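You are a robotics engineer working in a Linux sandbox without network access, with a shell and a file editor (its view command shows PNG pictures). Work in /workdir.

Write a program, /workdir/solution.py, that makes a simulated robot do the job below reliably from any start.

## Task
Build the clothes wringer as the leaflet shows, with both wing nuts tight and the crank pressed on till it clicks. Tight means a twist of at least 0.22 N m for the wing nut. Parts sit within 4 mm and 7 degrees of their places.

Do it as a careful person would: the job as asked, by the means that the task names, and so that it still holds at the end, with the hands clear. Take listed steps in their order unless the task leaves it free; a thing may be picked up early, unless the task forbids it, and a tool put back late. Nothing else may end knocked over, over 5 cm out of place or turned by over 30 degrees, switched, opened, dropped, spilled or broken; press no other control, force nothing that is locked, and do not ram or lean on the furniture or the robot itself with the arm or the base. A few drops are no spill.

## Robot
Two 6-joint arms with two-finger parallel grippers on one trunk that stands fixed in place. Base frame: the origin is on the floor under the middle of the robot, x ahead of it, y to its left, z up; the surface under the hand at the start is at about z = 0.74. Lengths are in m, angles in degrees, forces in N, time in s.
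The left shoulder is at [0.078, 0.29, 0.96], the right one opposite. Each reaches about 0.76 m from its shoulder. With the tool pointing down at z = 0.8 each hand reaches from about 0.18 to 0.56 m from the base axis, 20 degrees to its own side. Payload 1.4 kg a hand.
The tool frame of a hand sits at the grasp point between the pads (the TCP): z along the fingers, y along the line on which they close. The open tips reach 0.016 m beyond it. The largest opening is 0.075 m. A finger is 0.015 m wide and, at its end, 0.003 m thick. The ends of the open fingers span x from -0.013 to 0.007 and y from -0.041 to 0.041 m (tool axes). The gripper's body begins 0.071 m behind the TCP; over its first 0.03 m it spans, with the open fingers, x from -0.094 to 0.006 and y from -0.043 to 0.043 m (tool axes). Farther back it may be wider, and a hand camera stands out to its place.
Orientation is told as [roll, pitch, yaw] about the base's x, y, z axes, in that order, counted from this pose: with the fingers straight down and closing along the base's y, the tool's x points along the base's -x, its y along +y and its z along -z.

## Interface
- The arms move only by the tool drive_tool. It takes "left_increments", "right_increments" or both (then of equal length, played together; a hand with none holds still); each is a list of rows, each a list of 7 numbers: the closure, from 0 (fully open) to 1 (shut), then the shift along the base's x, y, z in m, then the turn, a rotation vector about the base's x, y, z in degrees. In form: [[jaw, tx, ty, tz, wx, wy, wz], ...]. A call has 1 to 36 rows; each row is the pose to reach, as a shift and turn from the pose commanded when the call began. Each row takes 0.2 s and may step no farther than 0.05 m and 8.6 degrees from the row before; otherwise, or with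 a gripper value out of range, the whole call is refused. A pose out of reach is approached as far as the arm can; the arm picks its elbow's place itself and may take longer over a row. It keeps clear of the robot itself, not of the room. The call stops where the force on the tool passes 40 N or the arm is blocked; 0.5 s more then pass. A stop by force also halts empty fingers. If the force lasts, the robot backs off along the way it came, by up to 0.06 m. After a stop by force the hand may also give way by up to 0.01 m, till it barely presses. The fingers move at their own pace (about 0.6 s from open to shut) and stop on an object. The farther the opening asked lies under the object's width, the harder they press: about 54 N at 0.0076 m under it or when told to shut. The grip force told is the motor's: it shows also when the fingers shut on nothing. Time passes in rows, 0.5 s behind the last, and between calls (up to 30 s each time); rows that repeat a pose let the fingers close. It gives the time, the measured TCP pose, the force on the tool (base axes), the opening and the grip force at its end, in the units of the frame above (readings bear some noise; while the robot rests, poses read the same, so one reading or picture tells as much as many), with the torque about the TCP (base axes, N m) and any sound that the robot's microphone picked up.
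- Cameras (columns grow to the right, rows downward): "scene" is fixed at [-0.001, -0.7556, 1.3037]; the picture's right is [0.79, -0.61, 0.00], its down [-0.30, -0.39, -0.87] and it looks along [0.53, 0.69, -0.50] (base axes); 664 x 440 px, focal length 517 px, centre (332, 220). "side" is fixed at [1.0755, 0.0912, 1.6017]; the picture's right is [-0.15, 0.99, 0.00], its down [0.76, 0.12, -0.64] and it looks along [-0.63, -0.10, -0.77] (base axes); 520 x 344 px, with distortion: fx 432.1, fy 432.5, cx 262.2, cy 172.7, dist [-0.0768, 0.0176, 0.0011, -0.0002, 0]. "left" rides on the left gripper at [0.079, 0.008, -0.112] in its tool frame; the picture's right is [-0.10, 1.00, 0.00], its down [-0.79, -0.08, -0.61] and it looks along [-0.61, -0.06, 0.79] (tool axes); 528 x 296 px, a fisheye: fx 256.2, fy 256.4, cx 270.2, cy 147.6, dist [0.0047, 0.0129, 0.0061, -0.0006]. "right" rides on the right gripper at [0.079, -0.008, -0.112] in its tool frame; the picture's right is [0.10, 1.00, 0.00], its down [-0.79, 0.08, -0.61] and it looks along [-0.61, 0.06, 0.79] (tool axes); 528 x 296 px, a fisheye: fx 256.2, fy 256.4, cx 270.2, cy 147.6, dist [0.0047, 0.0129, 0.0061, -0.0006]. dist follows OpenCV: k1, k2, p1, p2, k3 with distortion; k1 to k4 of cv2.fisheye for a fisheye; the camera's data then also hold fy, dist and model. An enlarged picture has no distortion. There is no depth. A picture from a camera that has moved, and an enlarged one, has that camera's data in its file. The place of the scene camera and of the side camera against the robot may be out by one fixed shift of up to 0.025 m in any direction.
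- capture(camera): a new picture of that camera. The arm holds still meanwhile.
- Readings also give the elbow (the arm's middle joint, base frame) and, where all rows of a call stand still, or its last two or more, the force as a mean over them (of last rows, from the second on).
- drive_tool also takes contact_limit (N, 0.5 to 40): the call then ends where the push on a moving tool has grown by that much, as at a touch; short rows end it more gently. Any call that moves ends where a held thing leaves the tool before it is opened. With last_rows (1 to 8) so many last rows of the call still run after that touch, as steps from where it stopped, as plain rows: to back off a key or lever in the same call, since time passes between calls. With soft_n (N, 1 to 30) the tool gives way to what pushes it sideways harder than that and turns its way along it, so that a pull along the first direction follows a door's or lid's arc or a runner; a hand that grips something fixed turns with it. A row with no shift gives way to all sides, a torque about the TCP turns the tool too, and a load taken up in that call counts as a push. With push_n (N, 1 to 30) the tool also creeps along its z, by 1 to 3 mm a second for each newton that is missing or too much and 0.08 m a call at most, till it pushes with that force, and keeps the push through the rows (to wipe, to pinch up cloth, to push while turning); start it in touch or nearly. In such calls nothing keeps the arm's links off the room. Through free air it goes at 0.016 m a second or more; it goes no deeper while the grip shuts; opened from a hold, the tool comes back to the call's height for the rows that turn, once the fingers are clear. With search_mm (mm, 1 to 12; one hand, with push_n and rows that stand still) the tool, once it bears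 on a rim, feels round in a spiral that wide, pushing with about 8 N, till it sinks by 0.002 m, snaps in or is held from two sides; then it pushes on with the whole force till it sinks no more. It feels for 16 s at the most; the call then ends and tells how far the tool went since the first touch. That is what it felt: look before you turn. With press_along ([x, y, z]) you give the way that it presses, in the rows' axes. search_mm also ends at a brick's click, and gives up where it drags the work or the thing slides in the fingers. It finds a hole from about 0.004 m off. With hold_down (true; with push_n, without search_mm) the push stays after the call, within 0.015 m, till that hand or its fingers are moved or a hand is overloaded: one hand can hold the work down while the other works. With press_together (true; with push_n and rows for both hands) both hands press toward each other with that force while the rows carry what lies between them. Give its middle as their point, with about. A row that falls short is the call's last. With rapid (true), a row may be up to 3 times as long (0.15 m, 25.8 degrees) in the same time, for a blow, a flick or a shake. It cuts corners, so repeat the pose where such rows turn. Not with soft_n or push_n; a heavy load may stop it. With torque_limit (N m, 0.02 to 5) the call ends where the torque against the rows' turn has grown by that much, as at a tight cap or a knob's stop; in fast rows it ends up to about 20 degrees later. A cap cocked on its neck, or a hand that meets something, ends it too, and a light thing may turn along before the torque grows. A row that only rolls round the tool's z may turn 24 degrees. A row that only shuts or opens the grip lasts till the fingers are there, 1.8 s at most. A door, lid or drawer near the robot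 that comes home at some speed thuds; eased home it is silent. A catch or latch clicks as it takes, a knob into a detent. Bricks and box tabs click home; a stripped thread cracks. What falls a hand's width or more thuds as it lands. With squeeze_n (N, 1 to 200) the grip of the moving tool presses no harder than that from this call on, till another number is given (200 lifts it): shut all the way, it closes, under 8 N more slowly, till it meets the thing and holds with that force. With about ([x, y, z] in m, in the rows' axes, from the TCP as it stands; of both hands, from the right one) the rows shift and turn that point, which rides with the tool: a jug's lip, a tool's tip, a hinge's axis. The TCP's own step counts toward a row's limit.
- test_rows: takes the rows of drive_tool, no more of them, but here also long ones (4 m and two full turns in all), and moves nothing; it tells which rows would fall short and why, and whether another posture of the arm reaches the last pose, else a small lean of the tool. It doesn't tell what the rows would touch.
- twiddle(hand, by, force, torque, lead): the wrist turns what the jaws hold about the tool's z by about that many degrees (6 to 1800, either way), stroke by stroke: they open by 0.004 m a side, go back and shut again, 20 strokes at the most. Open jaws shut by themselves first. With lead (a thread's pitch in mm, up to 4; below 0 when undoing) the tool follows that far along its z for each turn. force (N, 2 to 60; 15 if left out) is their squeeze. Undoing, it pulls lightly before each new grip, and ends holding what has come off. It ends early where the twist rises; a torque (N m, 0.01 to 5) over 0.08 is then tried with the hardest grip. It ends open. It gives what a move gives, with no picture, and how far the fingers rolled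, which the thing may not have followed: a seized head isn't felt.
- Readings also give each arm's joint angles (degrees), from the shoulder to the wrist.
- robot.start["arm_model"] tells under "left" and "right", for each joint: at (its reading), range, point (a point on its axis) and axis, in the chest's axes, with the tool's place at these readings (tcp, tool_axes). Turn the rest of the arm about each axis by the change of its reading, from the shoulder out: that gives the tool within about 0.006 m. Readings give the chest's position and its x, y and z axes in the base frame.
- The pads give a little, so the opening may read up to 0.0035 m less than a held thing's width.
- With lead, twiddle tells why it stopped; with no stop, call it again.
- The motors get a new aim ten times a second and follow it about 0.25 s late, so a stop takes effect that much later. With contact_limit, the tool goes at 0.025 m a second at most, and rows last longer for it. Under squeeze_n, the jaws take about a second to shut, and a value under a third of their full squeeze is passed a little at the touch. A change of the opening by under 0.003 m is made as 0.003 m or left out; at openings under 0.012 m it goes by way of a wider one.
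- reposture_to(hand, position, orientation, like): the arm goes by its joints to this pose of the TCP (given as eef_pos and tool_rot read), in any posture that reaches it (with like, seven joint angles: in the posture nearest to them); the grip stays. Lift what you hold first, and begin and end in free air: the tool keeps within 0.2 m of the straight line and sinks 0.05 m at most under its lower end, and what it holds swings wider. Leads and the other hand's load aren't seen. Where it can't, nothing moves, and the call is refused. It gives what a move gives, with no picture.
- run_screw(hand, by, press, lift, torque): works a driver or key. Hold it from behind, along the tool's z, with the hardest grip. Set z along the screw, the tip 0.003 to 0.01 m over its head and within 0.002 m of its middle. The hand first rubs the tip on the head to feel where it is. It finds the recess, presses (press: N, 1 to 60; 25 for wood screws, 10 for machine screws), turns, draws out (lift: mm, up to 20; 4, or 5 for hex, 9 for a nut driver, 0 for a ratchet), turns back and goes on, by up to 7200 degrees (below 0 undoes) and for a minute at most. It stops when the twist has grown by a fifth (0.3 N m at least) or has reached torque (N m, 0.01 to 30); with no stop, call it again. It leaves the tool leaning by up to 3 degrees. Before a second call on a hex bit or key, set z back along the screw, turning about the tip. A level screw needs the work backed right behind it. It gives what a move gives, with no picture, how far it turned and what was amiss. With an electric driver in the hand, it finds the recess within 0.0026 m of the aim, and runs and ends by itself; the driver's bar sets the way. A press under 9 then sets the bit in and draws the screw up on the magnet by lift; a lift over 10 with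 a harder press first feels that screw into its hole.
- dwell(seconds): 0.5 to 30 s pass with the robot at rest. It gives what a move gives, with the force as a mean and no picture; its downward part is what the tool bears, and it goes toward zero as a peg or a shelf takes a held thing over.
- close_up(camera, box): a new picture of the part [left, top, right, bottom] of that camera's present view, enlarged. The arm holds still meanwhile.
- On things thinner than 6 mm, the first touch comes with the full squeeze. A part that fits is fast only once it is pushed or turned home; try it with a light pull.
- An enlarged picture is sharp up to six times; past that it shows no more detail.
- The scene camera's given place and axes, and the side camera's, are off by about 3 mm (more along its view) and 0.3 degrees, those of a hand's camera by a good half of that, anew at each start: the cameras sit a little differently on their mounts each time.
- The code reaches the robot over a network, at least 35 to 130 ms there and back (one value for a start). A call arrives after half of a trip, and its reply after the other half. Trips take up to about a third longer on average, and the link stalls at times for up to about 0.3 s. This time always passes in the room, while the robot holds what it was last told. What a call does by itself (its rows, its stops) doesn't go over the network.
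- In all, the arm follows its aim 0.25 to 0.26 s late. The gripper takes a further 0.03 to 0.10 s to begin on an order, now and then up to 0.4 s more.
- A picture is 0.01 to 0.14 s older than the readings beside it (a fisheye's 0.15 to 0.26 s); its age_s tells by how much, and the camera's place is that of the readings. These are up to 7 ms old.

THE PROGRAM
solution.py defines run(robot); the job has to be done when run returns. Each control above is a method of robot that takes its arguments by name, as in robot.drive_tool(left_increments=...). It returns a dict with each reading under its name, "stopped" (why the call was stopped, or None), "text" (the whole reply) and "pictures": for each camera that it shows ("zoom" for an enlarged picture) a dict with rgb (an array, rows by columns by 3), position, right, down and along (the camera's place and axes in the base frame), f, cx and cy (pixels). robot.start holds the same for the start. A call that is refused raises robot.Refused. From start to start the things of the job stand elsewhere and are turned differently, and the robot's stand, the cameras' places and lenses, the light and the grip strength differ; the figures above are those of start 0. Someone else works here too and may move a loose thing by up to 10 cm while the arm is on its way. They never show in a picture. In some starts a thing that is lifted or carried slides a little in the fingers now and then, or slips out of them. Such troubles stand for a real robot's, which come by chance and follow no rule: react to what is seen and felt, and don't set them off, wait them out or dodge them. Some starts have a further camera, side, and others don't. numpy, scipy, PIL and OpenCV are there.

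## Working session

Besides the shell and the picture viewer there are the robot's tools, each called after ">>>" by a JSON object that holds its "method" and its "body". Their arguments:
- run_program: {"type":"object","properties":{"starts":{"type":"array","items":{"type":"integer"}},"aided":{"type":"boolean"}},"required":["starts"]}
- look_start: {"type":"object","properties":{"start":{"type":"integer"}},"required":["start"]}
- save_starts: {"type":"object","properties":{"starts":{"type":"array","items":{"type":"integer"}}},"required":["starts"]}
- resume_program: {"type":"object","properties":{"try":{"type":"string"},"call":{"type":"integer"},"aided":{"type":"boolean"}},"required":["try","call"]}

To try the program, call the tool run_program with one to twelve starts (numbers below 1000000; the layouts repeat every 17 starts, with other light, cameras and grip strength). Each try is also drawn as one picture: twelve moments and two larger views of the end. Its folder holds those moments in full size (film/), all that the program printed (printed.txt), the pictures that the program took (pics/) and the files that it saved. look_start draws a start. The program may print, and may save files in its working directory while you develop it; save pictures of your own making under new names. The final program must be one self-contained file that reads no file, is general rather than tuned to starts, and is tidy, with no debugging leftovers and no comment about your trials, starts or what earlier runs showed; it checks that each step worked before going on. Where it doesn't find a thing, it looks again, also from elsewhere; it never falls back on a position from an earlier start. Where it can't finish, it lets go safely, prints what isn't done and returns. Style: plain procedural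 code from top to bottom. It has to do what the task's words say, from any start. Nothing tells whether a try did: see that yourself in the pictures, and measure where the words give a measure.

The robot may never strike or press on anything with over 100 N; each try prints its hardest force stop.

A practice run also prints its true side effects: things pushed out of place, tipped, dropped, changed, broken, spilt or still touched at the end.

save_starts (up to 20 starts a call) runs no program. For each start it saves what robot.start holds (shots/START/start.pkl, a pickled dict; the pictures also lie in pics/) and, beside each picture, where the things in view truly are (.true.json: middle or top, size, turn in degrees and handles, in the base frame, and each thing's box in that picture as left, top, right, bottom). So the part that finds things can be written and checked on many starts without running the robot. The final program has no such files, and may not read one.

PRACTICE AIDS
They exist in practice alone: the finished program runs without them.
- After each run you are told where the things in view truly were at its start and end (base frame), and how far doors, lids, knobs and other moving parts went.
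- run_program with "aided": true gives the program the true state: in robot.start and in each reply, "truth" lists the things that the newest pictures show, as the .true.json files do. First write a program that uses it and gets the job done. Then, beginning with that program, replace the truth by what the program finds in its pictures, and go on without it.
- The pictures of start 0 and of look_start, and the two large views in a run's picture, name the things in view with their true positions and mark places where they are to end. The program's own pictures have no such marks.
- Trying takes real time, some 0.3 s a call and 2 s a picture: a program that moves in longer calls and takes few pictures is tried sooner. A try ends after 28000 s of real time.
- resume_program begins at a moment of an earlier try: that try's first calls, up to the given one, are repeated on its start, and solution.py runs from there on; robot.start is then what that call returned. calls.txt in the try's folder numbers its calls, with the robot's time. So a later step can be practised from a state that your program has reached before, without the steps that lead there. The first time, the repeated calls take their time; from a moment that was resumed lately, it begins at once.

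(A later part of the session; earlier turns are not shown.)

```bash
cd /workdir; cat src/30_vision.py src/60_sight.py
```

```text
# ---------------------------------------------------------------- fitting models to pictures

def make_view(picture):
    axes = np.column_stack([picture['right'], picture['down'], picture['along']])
    tones = cv2.GaussianBlur(np.log(picture['rgb'].astype(np.float32) + 25), (0, 0), 0.7)
    return SimpleNamespace(rgb=picture['rgb'], tones=tones, f=picture['f'], cx=picture['cx'], cy=picture['cy'],
                           pose=pose(picture['position'], Rotation.from_matrix(axes).as_matrix()),
                           screens=[], responses={})


def project(view, points):
    local = apply(inverse(view.pose), points)
    return local[..., :2] / np.maximum(local[..., 2:], 0.01) * view.f + (view.cx - 0.5, view.cy - 0.5)


def in_picture(view, pixels, border=4):
    return ((pixels > border) & (pixels < np.array(view.rgb.shape[1::-1]) - 1 - border)).all(-1)


def visible_edges(view, model, place, screens=(), most=500, anywhere=False):
    """Indices of the model's edge samples that the view shows; with anywhere, if nothing else were in the way."""
    eye = apply(inverse(place), view.pose[:3, 3])
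    rays = unit(eye - model.points)
    first, second = (rays * model.first).sum(1), (rays * model.second).sum(1)
    shown = np.where(model.sharp, np.maximum(first, second) > 0, first * second < 0)
    shown &= np.abs((rays * model.tangents).sum(1)) < 0.97
    index = np.flatnonzero(shown)
    if not anywhere:
        index = index[in_picture(view, project(view, apply(place, model.points[index])))]
    index = index[::len(index) // (2 * most) + 1]
    index = index[~hidden(model, eye, model.points[index])]
    if not anywhere:
        index = index[~screened(list(screens) + view.screens, view.pose[:3, 3], apply(place, model.points[index]))]
    return index


def edge_pixels(view, points, tangents):
    """Where edge samples lie in the picture, and the edges' normals there."""
    pixels = project(view, points)
    ways = unit(project(view, points + 0.1 * MM * tangents) - pixels)
    return pixels, ways[..., ::-1] * (1, -1)


def edge_slopes(view, points, normals, pivot):
    """How many pixels edge samples move along their normals for a shift of the pivot and a turn about it."""
    local = apply(inverse(view.pose), points)
    pull = np.column_stack([normals, -(normals * local[:, :2]).sum(1) / local[:, 2]])
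    pull = pull * view.f / local[:, 2:] @ view.pose[:3, :3].T
    return np.hstack([pull, np.cross(points - pivot, pull)])


def edge_candidates(view, pixels, normals, reach):
    """The edges that cross each sample's normal: their offsets in pixels and their strengths from 0 to 1."""
    across = np.arange(-reach - 2, reach + 3)[None, :, None, None] * normals[:, None, None]
    along = np.arange(-4, 5, 2)[None, None, :, None] * (normals[:, ::-1] * (1, -1))[:, None, None]
    grid = (pixels[:, None, None] + across + along).astype(np.float32).reshape(len(pixels), -1, 2)
    strips = cv2.remap(view.tones, grid, None, cv2.INTER_LINEAR, borderMode=cv2.BORDER_REPLICATE)
    strips = strips.reshape(len(pixels), -1, 5, 3)
    steps = strips[:, 2:] - strips[:, :-2]
    mean = steps.mean(2)
    slope = np.sqrt((mean ** 2).mean(2))
    scatter = np.sqrt(((steps - mean[:, :, None]) ** 2).mean((2, 3)))
    before, here, after = slope[:, :-2], slope[:, 1:-1], slope[:, 2:]
    offsets = np.arange(-reach, reach + 1) + ((after - before) / (4 * here - 2 * before - 2 * after + 1e-9)).clip(-1, 1)
    strengths = here ** 2 / (here ** 2 + 0.035 ** 2 + 2 * scatter[:, 1:-1] ** 2)
    return offsets, strengths * ((here >= before) & (here > after))


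def refine(views, bodies, pivot, slack, reaches=(12, 5, 3), screens=()):
    """Moves rigidly joined bodies, a list of (model, pose), until their edges meet the pictures' edges.

    The slack is the 6 x 6 spread of the shift of the pivot and of the turn about it (radians) that is
    believed possible. Returns the motion, the share of the edges that were met and the information gained.
    """
    belief = np.linalg.inv(slack)
    total, information, met, seen = np.zeros(6), belief, 0.0, 0.0
    motion = np.eye(4)
    for reach in reaches:
        slopes, offsets, strengths, weights = [], [], [], []
        placed = [(model, motion @ place) for model, place in bodies]
        for view in views:
            for number, (model, place) in enumerate(placed):
                index = visible_edges(view, model, place, list(screens) + placed[:number] + placed[number + 1:])
                if len(index) < 3:
                    continue
                points = apply(place, model.points[index])
                pixels, normals = edge_pixels(view, points, model.tangents[index] @ place[:3, :3].T)
                slopes.append(edge_slopes(view, points, normals, pivot + total[:3]))
                found = edge_candidates(view, pixels, normals, reach)
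                offsets.append(found[0])
                strengths.append(found[1])
                weights.append((model.lengths[index] * view.f / apply(inverse(view.pose), points)[:, 2] / 8).clip(0, 1))
        if not slopes:
            return SimpleNamespace(motion=motion, score=0.0, count=0.0, information=0 * belief)
        slopes, offsets, strengths, weights = map(np.concatenate, (slopes, offsets, strengths, weights))
        step = np.zeros(6)
        for width in np.geomspace(max(reach / 2, 1.2), max(reach / 6, 1.0), 7):
            misses = offsets - (slopes @ step)[:, None]
            likely = strengths * np.exp(-0.5 * (misses / width) ** 2)
            trust = weights * likely.sum(1) / (likely.sum(1) + 0.25) / (2 * width) ** 2
            miss = (likely * misses).sum(1) / (likely.sum(1) + 1e-9)
            information = slopes.T * trust @ slopes + belief
            step += np.linalg.solve(information, slopes.T @ (trust * miss) - belief @ (total + step))
        misses = offsets - (slopes @ step)[:, None]
        met, seen = weights @ (strengths * np.exp(-0.5 * (misses / 1.5) ** 2)).max(1), weights.sum()
        motion = moved(pose(pivot + total[:3]), step[:3], np.degrees(step[3:])) @ pose(-pivot - total[:3]) @ motion
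        total += step
    return SimpleNamespace(motion=motion, score=met / seen, count=seen, information=information - belief)


def spread_of(shift, degrees, axes=np.eye(3)):
    """A 6 x 6 spread from the uncertainties along and about three axes."""
    result = np.zeros((6, 6))
    result[:3, :3] = axes * (np.ones(3) * shift) ** 2 @ axes.T
    result[3:, 3:] = axes * np.radians(np.ones(3) * degrees) ** 2 @ axes.T
    return result


def responses(view, shrink):
    """Maps of how clear an edge is near each pixel, for eight directions, on a smaller picture."""
    if shrink not in view.responses:
        small = cv2.resize(view.tones, None, fx=1 / shrink, fy=1 / shrink, interpolation=cv2.INTER_AREA)
        dx, dy = cv2.Sobel(small, cv2.CV_32F, 1, 0) / 4, cv2.Sobel(small, cv2.CV_32F, 0, 1) / 4
        xx, xy, yy = (dx * dx).mean(2), (dx * dy).mean(2), (dy * dy).mean(2)
        power = xx + yy
        clear = power / (power + 0.06 ** 2 + 0.7 * cv2.GaussianBlur(power, (0, 0), 2.5))
        maps = []
        for angle in np.arange(8) * np.pi / 8:
            c, s = np.cos(angle), np.sin(angle)
            agree = (c * c * xx + 2 * c * s * xy + s * s * yy) / (power + 1e-9)
            layer = cv2.dilate((clear * agree ** 4).astype(np.float32), np.ones((2, 2)))
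            maps.append(cv2.GaussianBlur(layer, (0, 0), 0.8))
        view.responses[shrink] = np.array(maps)
    return view.responses[shrink]


def slide_scores(view, points, tangents, reach, shrink):
    """How well edge samples fit for each shift across the picture of up to reach small pixels."""
    pixels, normals = edge_pixels(view, points, tangents)
    maps = responses(view, shrink)
    ways = np.round(np.arctan2(normals[:, 1], normals[:, 0]) * 8 / np.pi).astype(int) % 8
    cells = np.round((pixels + 0.5) / shrink).astype(int)
    steps = np.arange(-reach, reach + 1)
    rows = (cells[:, 1, None] + steps).clip(0, maps.shape[1] - 1)
    columns = (cells[:, 0, None] + steps).clip(0, maps.shape[2] - 1)
    return maps[ways[:, None, None], rows[:, :, None], columns[:, None, :]].mean(0)


def best_shifts(scores, count):
    """The highest separate peaks of a map of slide_scores, as (score, shift in small pixels)."""
    rows, columns = np.nonzero(scores >= cv2.dilate(scores, np.ones((5, 5))))
    order = np.argsort(-scores[rows, columns])[:count]
    return [(scores[rows[k], columns[k]], np.array([columns[k], rows[k]]) - len(scores) // 2) for k in order]


def sideways(view, point, pixels):
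    """The shift, square to the view, that moves a point by so many pixels."""
    return view.pose[:3, :2] @ pixels * apply(inverse(view.pose), point)[2] / view.f


def either_way(span, step):
    count = round(min(span / step, 4))
    return np.linspace(-span, span, 2 * count + 1) if count else [0]


def register(view, body, pivot, slack, screens=(), tries=3):
    """Like refine for one body in one view, where it may lie as far off as the slack allows.

    It tries out shifts across the picture together with the two other motions that warp the body's image most.
    """
    model, place = body
    index = visible_edges(view, model, place, screens)
    if len(index) < 10:
        return SimpleNamespace(motion=np.eye(4), score=0.0, count=0.0, information=0 * slack)
    index = index[::len(index) // 250 + 1]
    points, tangents = apply(place, model.points[index]), model.tangents[index] @ place[:3, :3].T
    across, sight = view.pose[:3, :2], unit(pivot - view.pose[:3, 3])
    depth = max(0.05, apply(inverse(view.pose), pivot)[2])
    reach = min(120, 2 * np.sqrt(np.trace(across.T @ slack[:3, :3] @ across)) * view.f / depth)
    shrink = int(np.clip(reach / 20, 2, 4))
    others = np.column_stack([np.r_[sight, 0, 0, 0], np.eye(6)[:, 3:]])
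    others = others @ np.linalg.cholesky(others.T @ slack @ others)
    normals = edge_pixels(view, points, tangents)[1]
    warps = edge_slopes(view, points, normals, pivot) @ others
    _, sizes, modes = np.linalg.svd(warps - normals @ np.linalg.lstsq(normals, warps, rcond=0.05)[0], full_matrices=False)
    steps = 1.5 * shrink * np.sqrt(len(points)) / sizes
    guesses = []
    for first in either_way(1.8, steps[0]):
        for second in either_way(1.5, steps[1]):
            twist = others @ (first * modes[0] + second * modes[1])
            start = moved(pose(pivot), twist[:3], np.degrees(twist[3:])) @ pose(-pivot)
            scores = slide_scores(view, apply(start, points), tangents @ start[:3, :3].T, int(reach / shrink) + 1, shrink)
            guesses += [(score, shifted(start, sideways(view, pivot, shift * shrink))) for score, shift in best_shifts(scores, tries)]
    fits = []
    for _, guess in sorted(guesses, key=lambda entry: -entry[0])[:tries]:
        fit = refine([view], [(model, guess @ place)], apply(guess, pivot), slack, (5 * shrink, 3 * shrink, 4, 3), screens)
        fit.motion = fit.motion @ guess
        fits.append(fit)
    return max(fits, key=lambda fit: fit.score)


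# ---------------------------------------------------------------- looking with the hands' cameras

GOOD_FIT = 0.42


def in_lens(arm, point):
    """Where the hand's fisheye shows a point, and whether that is within its picture."""
    local = apply(inverse(true_pose(arm) @ arm.mount), point)
    pixel = (arm.lens['cx'], arm.lens['cy']) + arm.lens['f'] * np.arctan2(np.hypot(*local[:2]), local[2]) * unit(local[:2])
    return pixel, ((pixel > 0) & (pixel < arm.lens['rgb'].shape[1::-1])).all()


def snap(arm, point, radius):
    """An enlarged picture of what lies within the radius of a point."""
    distance = np.linalg.norm(point - apply(true_pose(arm), arm.mount[:3, 3]))
    half = np.clip(arm.lens['f'] * np.arctan2(radius, distance), 25, 145)
    middle = in_lens(arm, point)[0].clip(half, np.array(arm.lens['rgb'].shape[1::-1]) - half)
    box = [int(edge) for edge in (*(middle - half), *(middle + half))]
    view = make_view(cell.robot.close_up(camera=arm.name, box=box)['pictures']['zoom'])
    view.arm, view.reading, view.width, view.other_arm = arm, arm.reading, arm.width, arm_bodies(other_arm(arm))
    age_errors()
    update_view(view)
    return view


def update_view(view):
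    tool = true_pose(view.arm, view.reading)
    view.pose = tool @ view.arm.mount
    view.screens = [(model, tool @ offset) for model, offset in gripper(view.width)[:3]] + view.other_arm


def find_fingers(arm):
    """Corrects the camera's place on the hand from where it shows the fingers."""
    view = snap(arm, apply(true_pose(arm), -0.015 * Z), 0.06)
    view.pose, view.screens = arm.mount, [(HAND, np.eye(4))]
    fit = refine([view], gripper(arm.width)[:2], arm.mount[:3, 3], spread_of(2 * MM, 0.15), (14, 8, 4, 3))
    if fit.score > 0.3:
        arm.mount = inverse(fit.motion) @ arm.mount


def effects_on(thing, pivot):
    """How the filter's errors shift a thing's point and turn the thing."""
    effects = np.zeros((6, len(cell.errors)))
    if cell.frame in (thing, thing.holder):
        effects[:, FRAME_ERRORS] = carried(cell.frame.pose, pivot)
    elif thing.holder is not None:
        effects[:, thing.holder.errors] = error_effects(thing.holder, thing.holder.joints, pivot)
    if thing is cell.subject:
        effects[:, SUBJECT_ERRORS] = carried(place_of(thing) @ pose(thing.model.centre), pivot)
    return effects


def doubt_against_frame(thing, pivot):
    effects = effects_on(thing, pivot) - effects_on(cell.frame, pivot)
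    return effects @ cell.doubt @ effects.T


def take_up(thing, shift, degrees):
    """Makes the thing the subject, its pose in doubt by so much along and about the base's axes."""
    cell.subject = thing
    set_doubt(SUBJECT_ERRORS, spread_of(shift, degrees, place_of(thing)[:3, :3].T))


def upset(thing):
    """What the filter's doubt grows by if the frame has slid on the table, or the subject has been shifted."""
    extra = np.zeros_like(cell.doubt)
    if thing is cell.frame:
        extra[FRAME_ERRORS, FRAME_ERRORS] = spread_of((8 * MM, 8 * MM, 0.1 * MM), (0.02, 0.02, 2))
    else:
        extra[SUBJECT_ERRORS, SUBJECT_ERRORS] = spread_of(6 * MM, min(10, 0.3 / thing.model.size))
    return extra


def fit_in(view, thing, doubt):
    """Fits a thing to the view near its expected pose. The evidence weighs the edges met against the surprise."""
    place = place_of(thing)
    screens = bodies_of(other for other in cell.things if other is not thing)
    shown = visible_edges(view, thing.model, place, screens)
    pivot = apply(place, thing.model.points[shown].mean(0) if len(shown) else thing.model.centre)
    effects = effects_on(thing, pivot)
    effects[:, view.arm.errors] -= error_effects(view.arm, joints_for(view.arm, view.reading), pivot)
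    expected = effects @ doubt @ effects.T
    fit = register(view, (thing.model, place), pivot, 2 * expected + spread_of(0.7 * MM, 0.3), screens)
    shift, spin = difference(fit.motion @ pose(pivot), pose(pivot))
    depth = np.linalg.norm(pivot - view.pose[:3, 3])
    flaws = spread_of(depth * np.array([0.001, 0.001, 0.003]), 0.1 + 0.01 / thing.model.size, view.pose[:3, :3])
    fit.twist, fit.effects, fit.doubt = np.r_[shift, np.radians(spin)], effects, doubt
    fit.weight = np.linalg.solve(np.eye(6) + fit.information @ (flaws + expected), fit.information)
    fit.evidence = fit.count * (fit.score - GOOD_FIT + 0.05 * (thing.kind == 'spring')) - fit.twist @ fit.weight @ fit.twist / 3
    return fit


def learn(view, fit):
    """Updates the filter, and the poses that it looks after, with a fit."""
    linked = fit.doubt @ fit.effects.T
    cell.errors += linked @ fit.weight @ fit.twist
    cell.doubt = fit.doubt - linked @ fit.weight @ linked.T
    cell.doubt = (cell.doubt + cell.doubt.T) / 2
    for body, errors, centre in ((cell.frame, FRAME_ERRORS, 0), (cell.subject, SUBJECT_ERRORS, 1)):
        if body is not None:
            pivot, twist = pose(centre * body.model.centre), cell.errors[errors]
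            body.pose = body.pose @ pivot @ pose(twist[:3], rot(np.degrees(twist[3:]))) @ inverse(pivot)
        cell.errors[errors] = 0
    update_view(view)


def observe(view, thing, least=3):
    """Measures the frame or the subject in the view. Tells whether there was enough evidence of it."""
    fit = fit_in(view, thing, cell.doubt)
    if fit.count > 25 and (fit.score < 0.62 or fit.twist @ fit.weight @ fit.twist > 20):
        bolder = fit_in(view, thing, cell.doubt + upset(thing))
        bolder.evidence -= 6 + 0.06 * bolder.count
        fit = max(fit, bolder, key=lambda fit: fit.evidence)
    if fit.evidence > least:
        learn(view, fit)
    return fit.evidence > least


def directions(leans, bearings):
    """Unit vectors that lean from the vertical by so many degrees, toward each of the bearings."""
    return [rot(Z, bearing) @ rot(Y, lean) @ Z for lean in leans for bearing in bearings]


def facing(side):
    """A rotation whose z axis points against the side."""
    return Rotation.align_vectors([-side], [Z])[0].as_matrix()


def look_from(arm, point, distance, sides, costs=None, avoid=()):
    """Moves the camera to see a point from one of the sides, the cheaper or else the earlier the better.

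    Tells whether it could.
    """
    tools, merits = [], []
    for side, cost in zip(sides, np.linspace(0, 15, len(sides)) if costs is None else costs):
        for raised in (15, 5):
            tools += list(pose(point + distance * side, rot(side, np.arange(0, 360, 20)) @ facing(side) @ rot(X, -raised)))
            merits += [raised / 3 - cost] * 18
    tools = np.array(tools) @ inverse(arm.mount)
    joints = postures_for(arm, tools)
    merits += leeway(joints).clip(None, 12) - np.abs(joints - arm.joints).max(1) / 20 - np.abs(joints[:, 5]) / 15
    movers = gripper(arm.width) + [(thing.model, thing.pose) for thing in held_by(arm)]
    usable = np.flatnonzero((leeway(joints) > 2) & (height_of(movers, tools) > cell.table + 0.03))
    usable = usable[clearance(movers, tools[usable], surroundings(arm) + list(avoid), 0.025) > 0.02]
    for index in usable[np.argsort(-merits[usable])][:12]:
        postures = route(arm, tools[index]) if room_along(arm, joints[[index]])[0] > 0.018 else None
        if postures is not None:
            travel(arm, tools[index], postures)
            return True
    return False


def blur_from(eye, point, thing, screens):
    """The 6 x 6 spread that a close picture of a point, taken from the eye, would leave in a thing's pose."""
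    view = SimpleNamespace(pose=pose(eye, facing(unit(eye - point))), f=264 / 0.06 * np.linalg.norm(eye - point), cx=264, cy=264,
                           rgb=np.empty((528, 528, 0)), screens=screens)
    place, information = place_of(thing), inverse(spread_of(0.02, 10))
    index = visible_edges(view, thing.model, place, bodies_of(other for other in cell.things if other is not thing), most=150)
    if len(index):
        points = apply(place, thing.model.points[index])
        slopes = edge_slopes(view, points, edge_pixels(view, points, thing.model.tangents[index] @ place[:3, :3].T)[1], point)
        information += slopes.T @ slopes / 20
    return inverse(information)
```

```bash
cd /workdir; cat src/75_grips.py src/80_seats.py
```

```text
# ---------------------------------------------------------------- choosing grips
# A grip is the tool's pose in the part's frame. Grips and the postures that they ask for are given
# costs, which grow as reach, room or hold get scarce and are infinite where these are lacking.

PAD_SPOT, TIP_SPOT = np.array([(-1, 0, 7), (1.5, 0, 11.5)]) * MM
PAD = np.array([(x, 0, z) for z in np.arange(15, -10, -2) for x in np.arange(5.5, 0.9 * (z - 16), -2)]) * MM
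SLACK = 3 * MM


def pinches(kind):
    """The ways to pinch a part, in mm: the closing axis, the width, the points between the pads and a cost."""
    spokes = [rot(Y, angle) @ X for angle in range(0, 180, 15)]
    if 'bearing' in kind:
        height = {'bottom bearing': 20, 'tall bearing': 45, 'pinned bearing': 18}[kind]
        levels = [level for level in (3, 8, 14, 22, 31, 37, 42) if level <= height] + [height - 2] * (height < 25)
        return [(Y, 27, block((-11, -4, 4, 11), (0,), levels), 0), (X, 37.8, block((0,), (-11.6, 11.6), levels[::2]), 2)]
    if 'roller' in kind:
        return [(spoke, 44, block((0,), (-20, 0, 20), (0,)) + out * np.cross(spoke, Y), 0) for spoke in spokes for out in (-4, 4)]
    if kind == 'spring':
        return [(rot(X, 90) @ spoke, 16.6, block((0,), (0,), (4, 10, 20.6, 26.6)), 0) for spoke in spokes]
    if kind in PLANKS:
        width, thickness = (56, 12) if kind == 'bridge' else (46, 10)
        inward, middle = width / 2 - 13, (thickness / 2,)
        return [(X, width, block((0,), (-132, -120, -90, -60, -30, 0, 30, 60, 90, 120, 132), (thickness - 3,)), 0),
                (Z, thickness, block((-inward, inward), (-80, -40, 0, 40, 80), middle), 0),
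                (Z, thickness, block((-17, -13, 13, 17), (-131, -125, 125, 131), middle), 0)]
    if kind == 'wing nut':
        return [(X, 35.5, block((0,), (0,), (13, 16)), 0), (Y, 4, block((-13.5, 13.5), (0,), (15, 18)), 0.5),
                (Y, 15.6, block((0,), (0,), (6, 9)), 0.5)]
    if kind == 'crank':
        return ([(spoke, 22.2, block((0,), (-28, -40), (-55.5,)), 0) for spoke in spokes[::2]]
                + [(spoke, 21, block((0,), (4, 9), (0,)), 0) for spoke in spokes[::2]]
                + [(Y, 5.6, block((0,), (-2.8,), (-22, -30)), 0), (X, 21, block((0,), (-2.8,), (-18, -30)), 0)])
    return [(X, 0.8, block((-49.6, 49.6), (-60, -40, -20, 0, 20, 40, 60), (13, 16)), 0)]


@cache
def grips_of(kind):
    """All grips on a kind of part, with their widths and costs."""
    model = MODELS[kind]
    solid = make_model([corners / MM for corners in model.pieces], 9)
    rows = []
    for axis, width, points, cost in pinches(kind):
        first = unit(np.cross(axis, Y if abs(axis[1]) < 0.5 and kind != 'spring' else Z))
        rotations = [rot(axis, angle) @ np.column_stack([np.cross(side * axis, first), side * axis, first])
                     for side in (1, -1) for angle in range(0, 360, 10)]
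        spots = [PAD_SPOT] + (kind in ('wing nut', 'spring')) * [TIP_SPOT]
        poses = np.array([pose(point * MM - rotation @ spot, rotation) for spot in spots for point in points for rotation in rotations])
        touch = np.minimum(*(distances(solid, apply(poses, PAD + side * (width / 2 - 0.4) * MM * Y), MM) < 0.3 * MM
                             for side in (1, -1)))
        area = 4 * touch.sum(1) + 1e-9
        middle = apply(inverse(poses), model.centre[None])[:, 0] - 4 * touch @ PAD / area[:, None]
        costs = cost + 50 / area + (np.linalg.norm(middle, axis=1) / (0.02 if 'roller' in kind else 0.08)) ** 2
        free = clearance(gripper(width * MM + 2 * SLACK), poses, [(solid, np.eye(4))], SLACK) > SLACK - MM
        rows += [(place, width * MM, cost) for place, cost, good in zip(poses, costs, free & (area > 25)) if good]
    return SimpleNamespace(**dict(zip(('poses', 'widths', 'costs'), map(np.array, zip(*rows)))))


def some_of(grips, index):
    return SimpleNamespace(poses=grips.poses[index], widths=grips.widths[index], costs=grips.costs[index])


def grip_on(thing):
    """The present grip on a held part, as a set of one."""
    return SimpleNamespace(poses=inverse(thing.pose)[None], widths=np.array([thing.width]), costs=np.zeros(1))


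def symmetries(kind):
    """The motions that leave a part the same as far as its use goes."""
    if kind in ('crank', 'grey roller'):
        ends = [np.eye(4)]
    else:
        ends = [np.eye(4), turn(X if kind == 'spring' else Z, 180)]
    if 'roller' in kind or kind == 'spring':
        spins = [turn(Z if kind == 'spring' else Y, angle) for angle in range(0, 360, 15)]
    else:
        spins = [np.eye(4), turn(X, 180)] if kind == 'tall bearing' else [np.eye(4)]
    middle = pose(MODELS[kind].centre * Z * (kind != 'crank'))
    return np.array([middle @ end @ spin @ inverse(middle) for end in ends for spin in spins])


def reach_costs(arm, tools, ways=()):
    """What it costs the arm to reach the tool poses, and these shifted by each of the ways."""
    room = np.min([leeway(postures_for(arm, pose(way) @ tools)) for way in [0 * Z, *ways]], axis=0)
    return np.where(room > 2, 8 / (room.clip(2) + 1), np.inf)


def room_costs(tools, widths, obstacles, floor):
    """What the gripper's nearness to the obstacles and the floor costs, with its jaws a little wider than the widths."""
    _, some, back = np.unique(np.column_stack([np.round(tools.reshape(-1, 16), 4) + 0.0, widths]), axis=0,
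                              return_index=True, return_inverse=True)
    tools, widths, room = tools[some], widths[some], np.zeros(len(some))
    for width in np.unique(widths):
        index = np.flatnonzero(widths == width)
        parts = gripper(width + 2 * SLACK)
        room[index] = np.minimum(2 * (height_of(parts[:2], tools[index]) - floor) + MM,
                                 (height_of(parts[2:], tools[index]) - cell.table - BOARD) / 2)
        for movers, share, least in ((parts[:2], 1, 0), (parts[2:], 0.5, 4 * MM), (gripper(width)[:2], 1, 0)):
            index = index[room[index] > 0]
            room[index] = np.minimum(room[index], share * (clearance(movers, tools[index], obstacles, 8 * MM / share + least) - least))
    return np.where(room > 0, 6 * MM / (room.clip(0) + MM), np.inf)[back.ravel()]


def costs_at(arm, grips, places, obstacles, floor, ways=(), extra=0.0):
    """The costs of the grips (rows) on a part at each of the places (columns).

    Without ways, the hand comes along its own axis and leaves upward. Poses that were tried in vain cost more.
    """
    tools = (places[None] @ grips.poses[:, None]).reshape(-1, 4, 4)
    costs = reach_costs(arm, tools, ways or (-0.045 * tools[:, :3, 2], 0.04 * Z)) + (extra + np.zeros((len(grips.poses), len(places)))).ravel()
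    index = np.flatnonzero(costs < np.inf)
    costs[index] += room_costs(tools[index], np.repeat(grips.widths, len(places))[index], obstacles, floor)
    for tried in arm.tried:
        costs[index] += 2 * (np.linalg.norm((tools[index] - tried)[:, :3] * (1, 1, 1, 15), axis=(1, 2)) < 0.6)
    return costs.reshape(len(grips.poses), len(places))


def obstacles_for(thing):
    return bodies_of(other for other in cell.things if other is not thing and other.holder not in cell.arms) + cell.fixtures


def floor_under(model, place):
    return np.clip(apply(place, model.corners)[:, 2].min(), cell.table, cell.table + BOARD)


def pick_costs(arm, thing, grips):
    place = place_of(thing)
    return grips.costs + costs_at(arm, grips, place[None], obstacles_for(thing), floor_under(thing.model, place))[:, 0]


def seat_costs(arm, thing, grips, seat):
    """For each grip, the least cost of bringing the part to its seat, and the pose in which to let go of it."""
    options = [(cell.frame.pose @ place @ symmetry, cost, height) for place, cost, height in seat.releases
               for symmetry in symmetries(thing.kind)]
    costs = np.full((len(grips.poses), len(options)), np.inf)
    way = cell.frame.pose[:3, :3] @ seat.way
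    for height in sorted({height for _, _, height in options}):
        columns = [number for number, option in enumerate(options) if option[2] == height]
        extra = np.array([options[number][1] for number in columns])
        rows = np.flatnonzero(costs.min(1) > extra.min() + 2)
        costs[np.ix_(rows, columns)] = costs_at(
            arm, some_of(grips, rows), np.array([options[number][0] for number in columns]), obstacles_for(thing),
            cell.table, [-way * (seat.mouth + 0.015 - height)], extra)
    return costs.min(1), [options[number] for number in costs.argmin(1)]


def likely(costs, count):
    """The indices of up to so many of the cheaper entries, varied but with the very cheapest."""
    order = np.argsort(costs)
    order = order[costs[order] < min(costs.min() + 3, 1e3)]
    return order[np.unique((np.linspace(0, 1, count) ** 1.5 * (len(order) - 1)).astype(int))] if len(order) else order


def stages(thing):
    """The poses in which a small part can be set down on the parts board, where it has most room."""
    boards = [other for other in cell.things if other.kind == 'parts board']
    if thing.kind not in SMALL_PARTS or not boards:
        return np.zeros((0, 4, 4))
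    spots = apply(boards[0].pose, block((-0.033, -0.015, 0.005, 0.03), np.arange(-0.135, 0.14, 0.015), (BOARD,)))
    room = np.min([distances(model, apply(inverse(place), spots + 0.01 * Z), 0.09) for model, place in parts_known(but=thing)], axis=0)
    rests = turned([UPRIGHT] + (thing.kind == 'wing nut') * [rot(X, 90)], 0, 360, 30)
    places = []
    while room.max() > 0.028 and len(places) < 4 * len(rests):
        spot = spots[room.argmax()]
        places += [resting(thing.kind, rest, spot, cell.table + BOARD) for rest in rests]
        room[np.linalg.norm(spots - spot, axis=1) < 0.05] = 0
    return np.array(places).reshape(-1, 4, 4)


def meeting_places(thing):
    """The poses in free air in which a part can go from one hand to the other."""
    rolls = range(0, 360, 45) if thing.kind == 'crank' or thing.kind in SMALL_PARTS else (0, 45, -45)
    places = np.array([pose(point, rotation) @ pose(-thing.model.centre)
                       for point in block((0.3, 0.38), (-0.1, 0, 0.1), (cell.table + 0.15, cell.table + 0.27))
                       for rotation in turned([rot(Y, roll) for roll in rolls], 0, 360, 30)])
    return places[clearance([(thing.model, np.eye(4))], places, obstacles_for(thing), 0.04) > 0.035]


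def onward_costs(thing, seat):
    """For each arm, what each grip on the part costs from when it is taken until the part is in its seat."""
    grips = grips_of(thing.kind)
    return {arm.name: grips.costs + seat_costs(arm, thing, grips, seat)[0] for arm in cell.arms}


def ways_by_stage(arm, thing, grips, onward):
    """For each grip, the least cost of setting the part down and taking it anew, and where to do so."""
    places, obstacles, floor = stages(thing), obstacles_for(thing), cell.table + BOARD
    after = np.full(len(places), np.inf)
    for taker in cell.arms if len(places) else ():
        index = likely(onward[taker.name], 150)
        costs = costs_at(taker, some_of(grips_of(thing.kind), index), places, obstacles, floor)
        after = np.vstack([after, costs + onward[taker.name][index, None]]).min(0)
    if not (after < np.inf).any():
        return np.full(len(grips.poses), np.inf), None
    costs = costs_at(arm, grips, places, obstacles, floor, extra=after + 2.5)
    return costs.min(1), places[costs.argmin(1)]


def ways_by_hand(arm, thing, grips, onward):
    """For each grip, the least cost of passing the part to the other hand, where to do so and that hand's grip."""
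    taker, places, obstacles = other_arm(arm), meeting_places(thing), obstacles_for(thing)
    index = likely(onward[taker.name], 60)
    if not len(index):
        return np.full(len(grips.poses), np.inf), None, None
    takes = some_of(grips_of(thing.kind), index)
    given = costs_at(arm, grips, places, obstacles, cell.table + 0.02, extra=5 * (places[:, 2, 3] - cell.table))
    taken = costs_at(taker, takes, places, obstacles, cell.table + 0.02) + onward[taker.name][index, None]
    costs, choices = [], []
    for grip, width, give in zip(grips.poses, grips.widths, given):
        giver = [(model, grip @ pose(-back * Z) @ offset) for model, offset in gripper(width + 0.012) for back in (0, 0.035)]
        room = np.min([clearance(gripper(takes.widths.max() + 0.016), takes.poses @ pose(-back * Z), giver, 0.03)
                       for back in (0, 0.025, 0.05)], axis=0)
        total = give + taken + np.where(room > 5 * MM, 0.03 / room.clip(MM), np.inf)[:, None]
        for _ in range(8):
            j, k = np.unravel_index(total.argmin(), total.shape)
            if total[j, k] == np.inf or arms_pass(arm, places[k] @ grip, places[k] @ takes.poses[j]):
                break
            total[np.linalg.norm(takes.poses[:, :3, :3] - takes.poses[j, :3, :3], axis=(1, 2)) < 0.5, k] = np.inf
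        else:
            total[j, k] = np.inf
        costs.append(total[j, k] + (1 if thing.kind in LARGE_PARTS else 5))
        choices.append((j, k))
    return np.array(costs), places[[k for _, k in choices]], [some_of(takes, [j]) for j, _ in choices]


def arms_pass(arm, tool, other_tool):
    """Whether the wrists and forearms stay clear while the other hand comes along its axis to its pose."""
    ours = arm_bodies(arm, tool, 0.03)
    for back in (0, 0.05):
        theirs = arm_bodies(other_arm(arm), other_tool @ pose(-back * Z), 0.03)
        if min(clearance(a[4:], np.eye(4)[None], b, 0.02)[0] for a, b in ((ours, theirs), (theirs, ours))) < 0.015:
            return False
    return True


def choose_pick(things, seat):
    """The part, the arm and the grip with which the seat is filled at the least cost."""
    options = []
    for thing in things:
        grips, onward = grips_of(thing.kind), onward_costs(thing, seat)
        for arm in cell.arms:
            picks = pick_costs(arm, thing, grips)
            total = picks + onward[arm.name] - grips.costs
            index = likely(picks, 150)
            if len(index) and total.min() > picks.min() + 6:
                total[index] = np.minimum(total[index], picks[index] + ways_by_stage(arm, thing, some_of(grips, index), onward)[0])
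            index = likely(picks, 30)
            if len(index) and total.min() > picks.min() + (5 if thing.kind in LARGE_PARTS else 14):
                total[index] = np.minimum(total[index], picks[index] + ways_by_hand(arm, thing, some_of(grips, index), onward)[0])
            total = np.minimum(total, picks + 100)
            options.append((total.min(), thing, arm, total.argmin()))
    cost, thing, arm, index = min(options, key=lambda option: option[0])
    if cost == np.inf:
        raise RuntimeError(f'no grip on the {seat.kind} is in reach')
    return thing, arm, some_of(grips, [index])


# ---------------------------------------------------------------- where the parts belong, in the frame's axes

def make_seat(kind, point, mouth, heights, cost=0.0, rotation=UPRIGHT, way=-Z, sites=((0, 0, 0),), aim=(1.2, 0.5)):
    """A part's place, given in mm. Coming along the way, the part meets its guides at the mouth's distance from there.

    It may be let go at the heights, each mm of which has a cost. The sites are the points of the part that
    have to be brought within the aim, across and along the rollers.
    """
    place = pose(np.array(point) * MM, rotation)
    releases = [(shifted(place, -height * MM * way), cost * height, height * MM) for height in heights]
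    return SimpleNamespace(kind=kind, place=place, mouth=mouth * MM, way=way, releases=releases,
                           sites=np.array(sites) * MM, aim=np.array(aim) * MM, part=None)


def pan_seat():
    seat = make_seat('drip pan', (0, 0, 12.5), 5, (1,), sites=((-50, 95, 0), (-50, -95, 0)), aim=(1.8, 1.8))
    edge = pose((-50 * MM, 0, 13.5 * MM))
    seat.releases += [(edge @ turn(Y, -lean) @ inverse(edge) @ seat.releases[0][0], lean / 10, MM) for lean in (10, 20, 30)]
    return seat


def leaflet_seats():
    """The seats in the order of the leaflet's steps."""
    ends = (126, -126)
    holes = [(0, y, 0) for y in ends]
    return [
        pan_seat(),
        *(make_seat('bottom bearing', (0, y, 70), 115, range(17, 100, 10), 0.05) for y in ends),
        make_seat('grey roller', (0, 0, 89.2), 108, (1,), sites=holes, aim=(3, 1.5)),
        *(make_seat('tall bearing', (0, y, 90), 95, range(1, 72, 10), 0.05) for y in ends),
        make_seat('cream roller', (0, 0, 134.2), 63, (1,), sites=holes, aim=(3, 1.5)),
        *(make_seat('pinned bearing', (0, y, 135), 50, (12, 18, 24, 30, 36), 0.05) for y in ends),
        *(make_seat('spring', (0, y, 153), 14, (2, 5, 8, 10), 0.2, aim=(1, 1)) for y in ends),
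        make_seat('bridge', (0, 0, 185), 21, (1, 5, 9), 0.2, sites=((-20.7, 126, 0), (20.7, -126, 0)), aim=(0.7, 0.7)),
        *(make_seat('wing nut', (-20.7 * np.sign(y), y, 197), 9, (8,), aim=(0.6, 0.6)) for y in ends),
        *(make_seat('feed board', (x, 0, 97), 14.5, (1, 4, 7, 9), 0.2, sites=holes, aim=(1, 1)) for x in (56.5, -56.5)),
        make_seat('crank', (0, -171, 89.2), 18, (0,), way=Y, sites=((0, 18, 0),), aim=(0.7, 0.7)),
    ]
```

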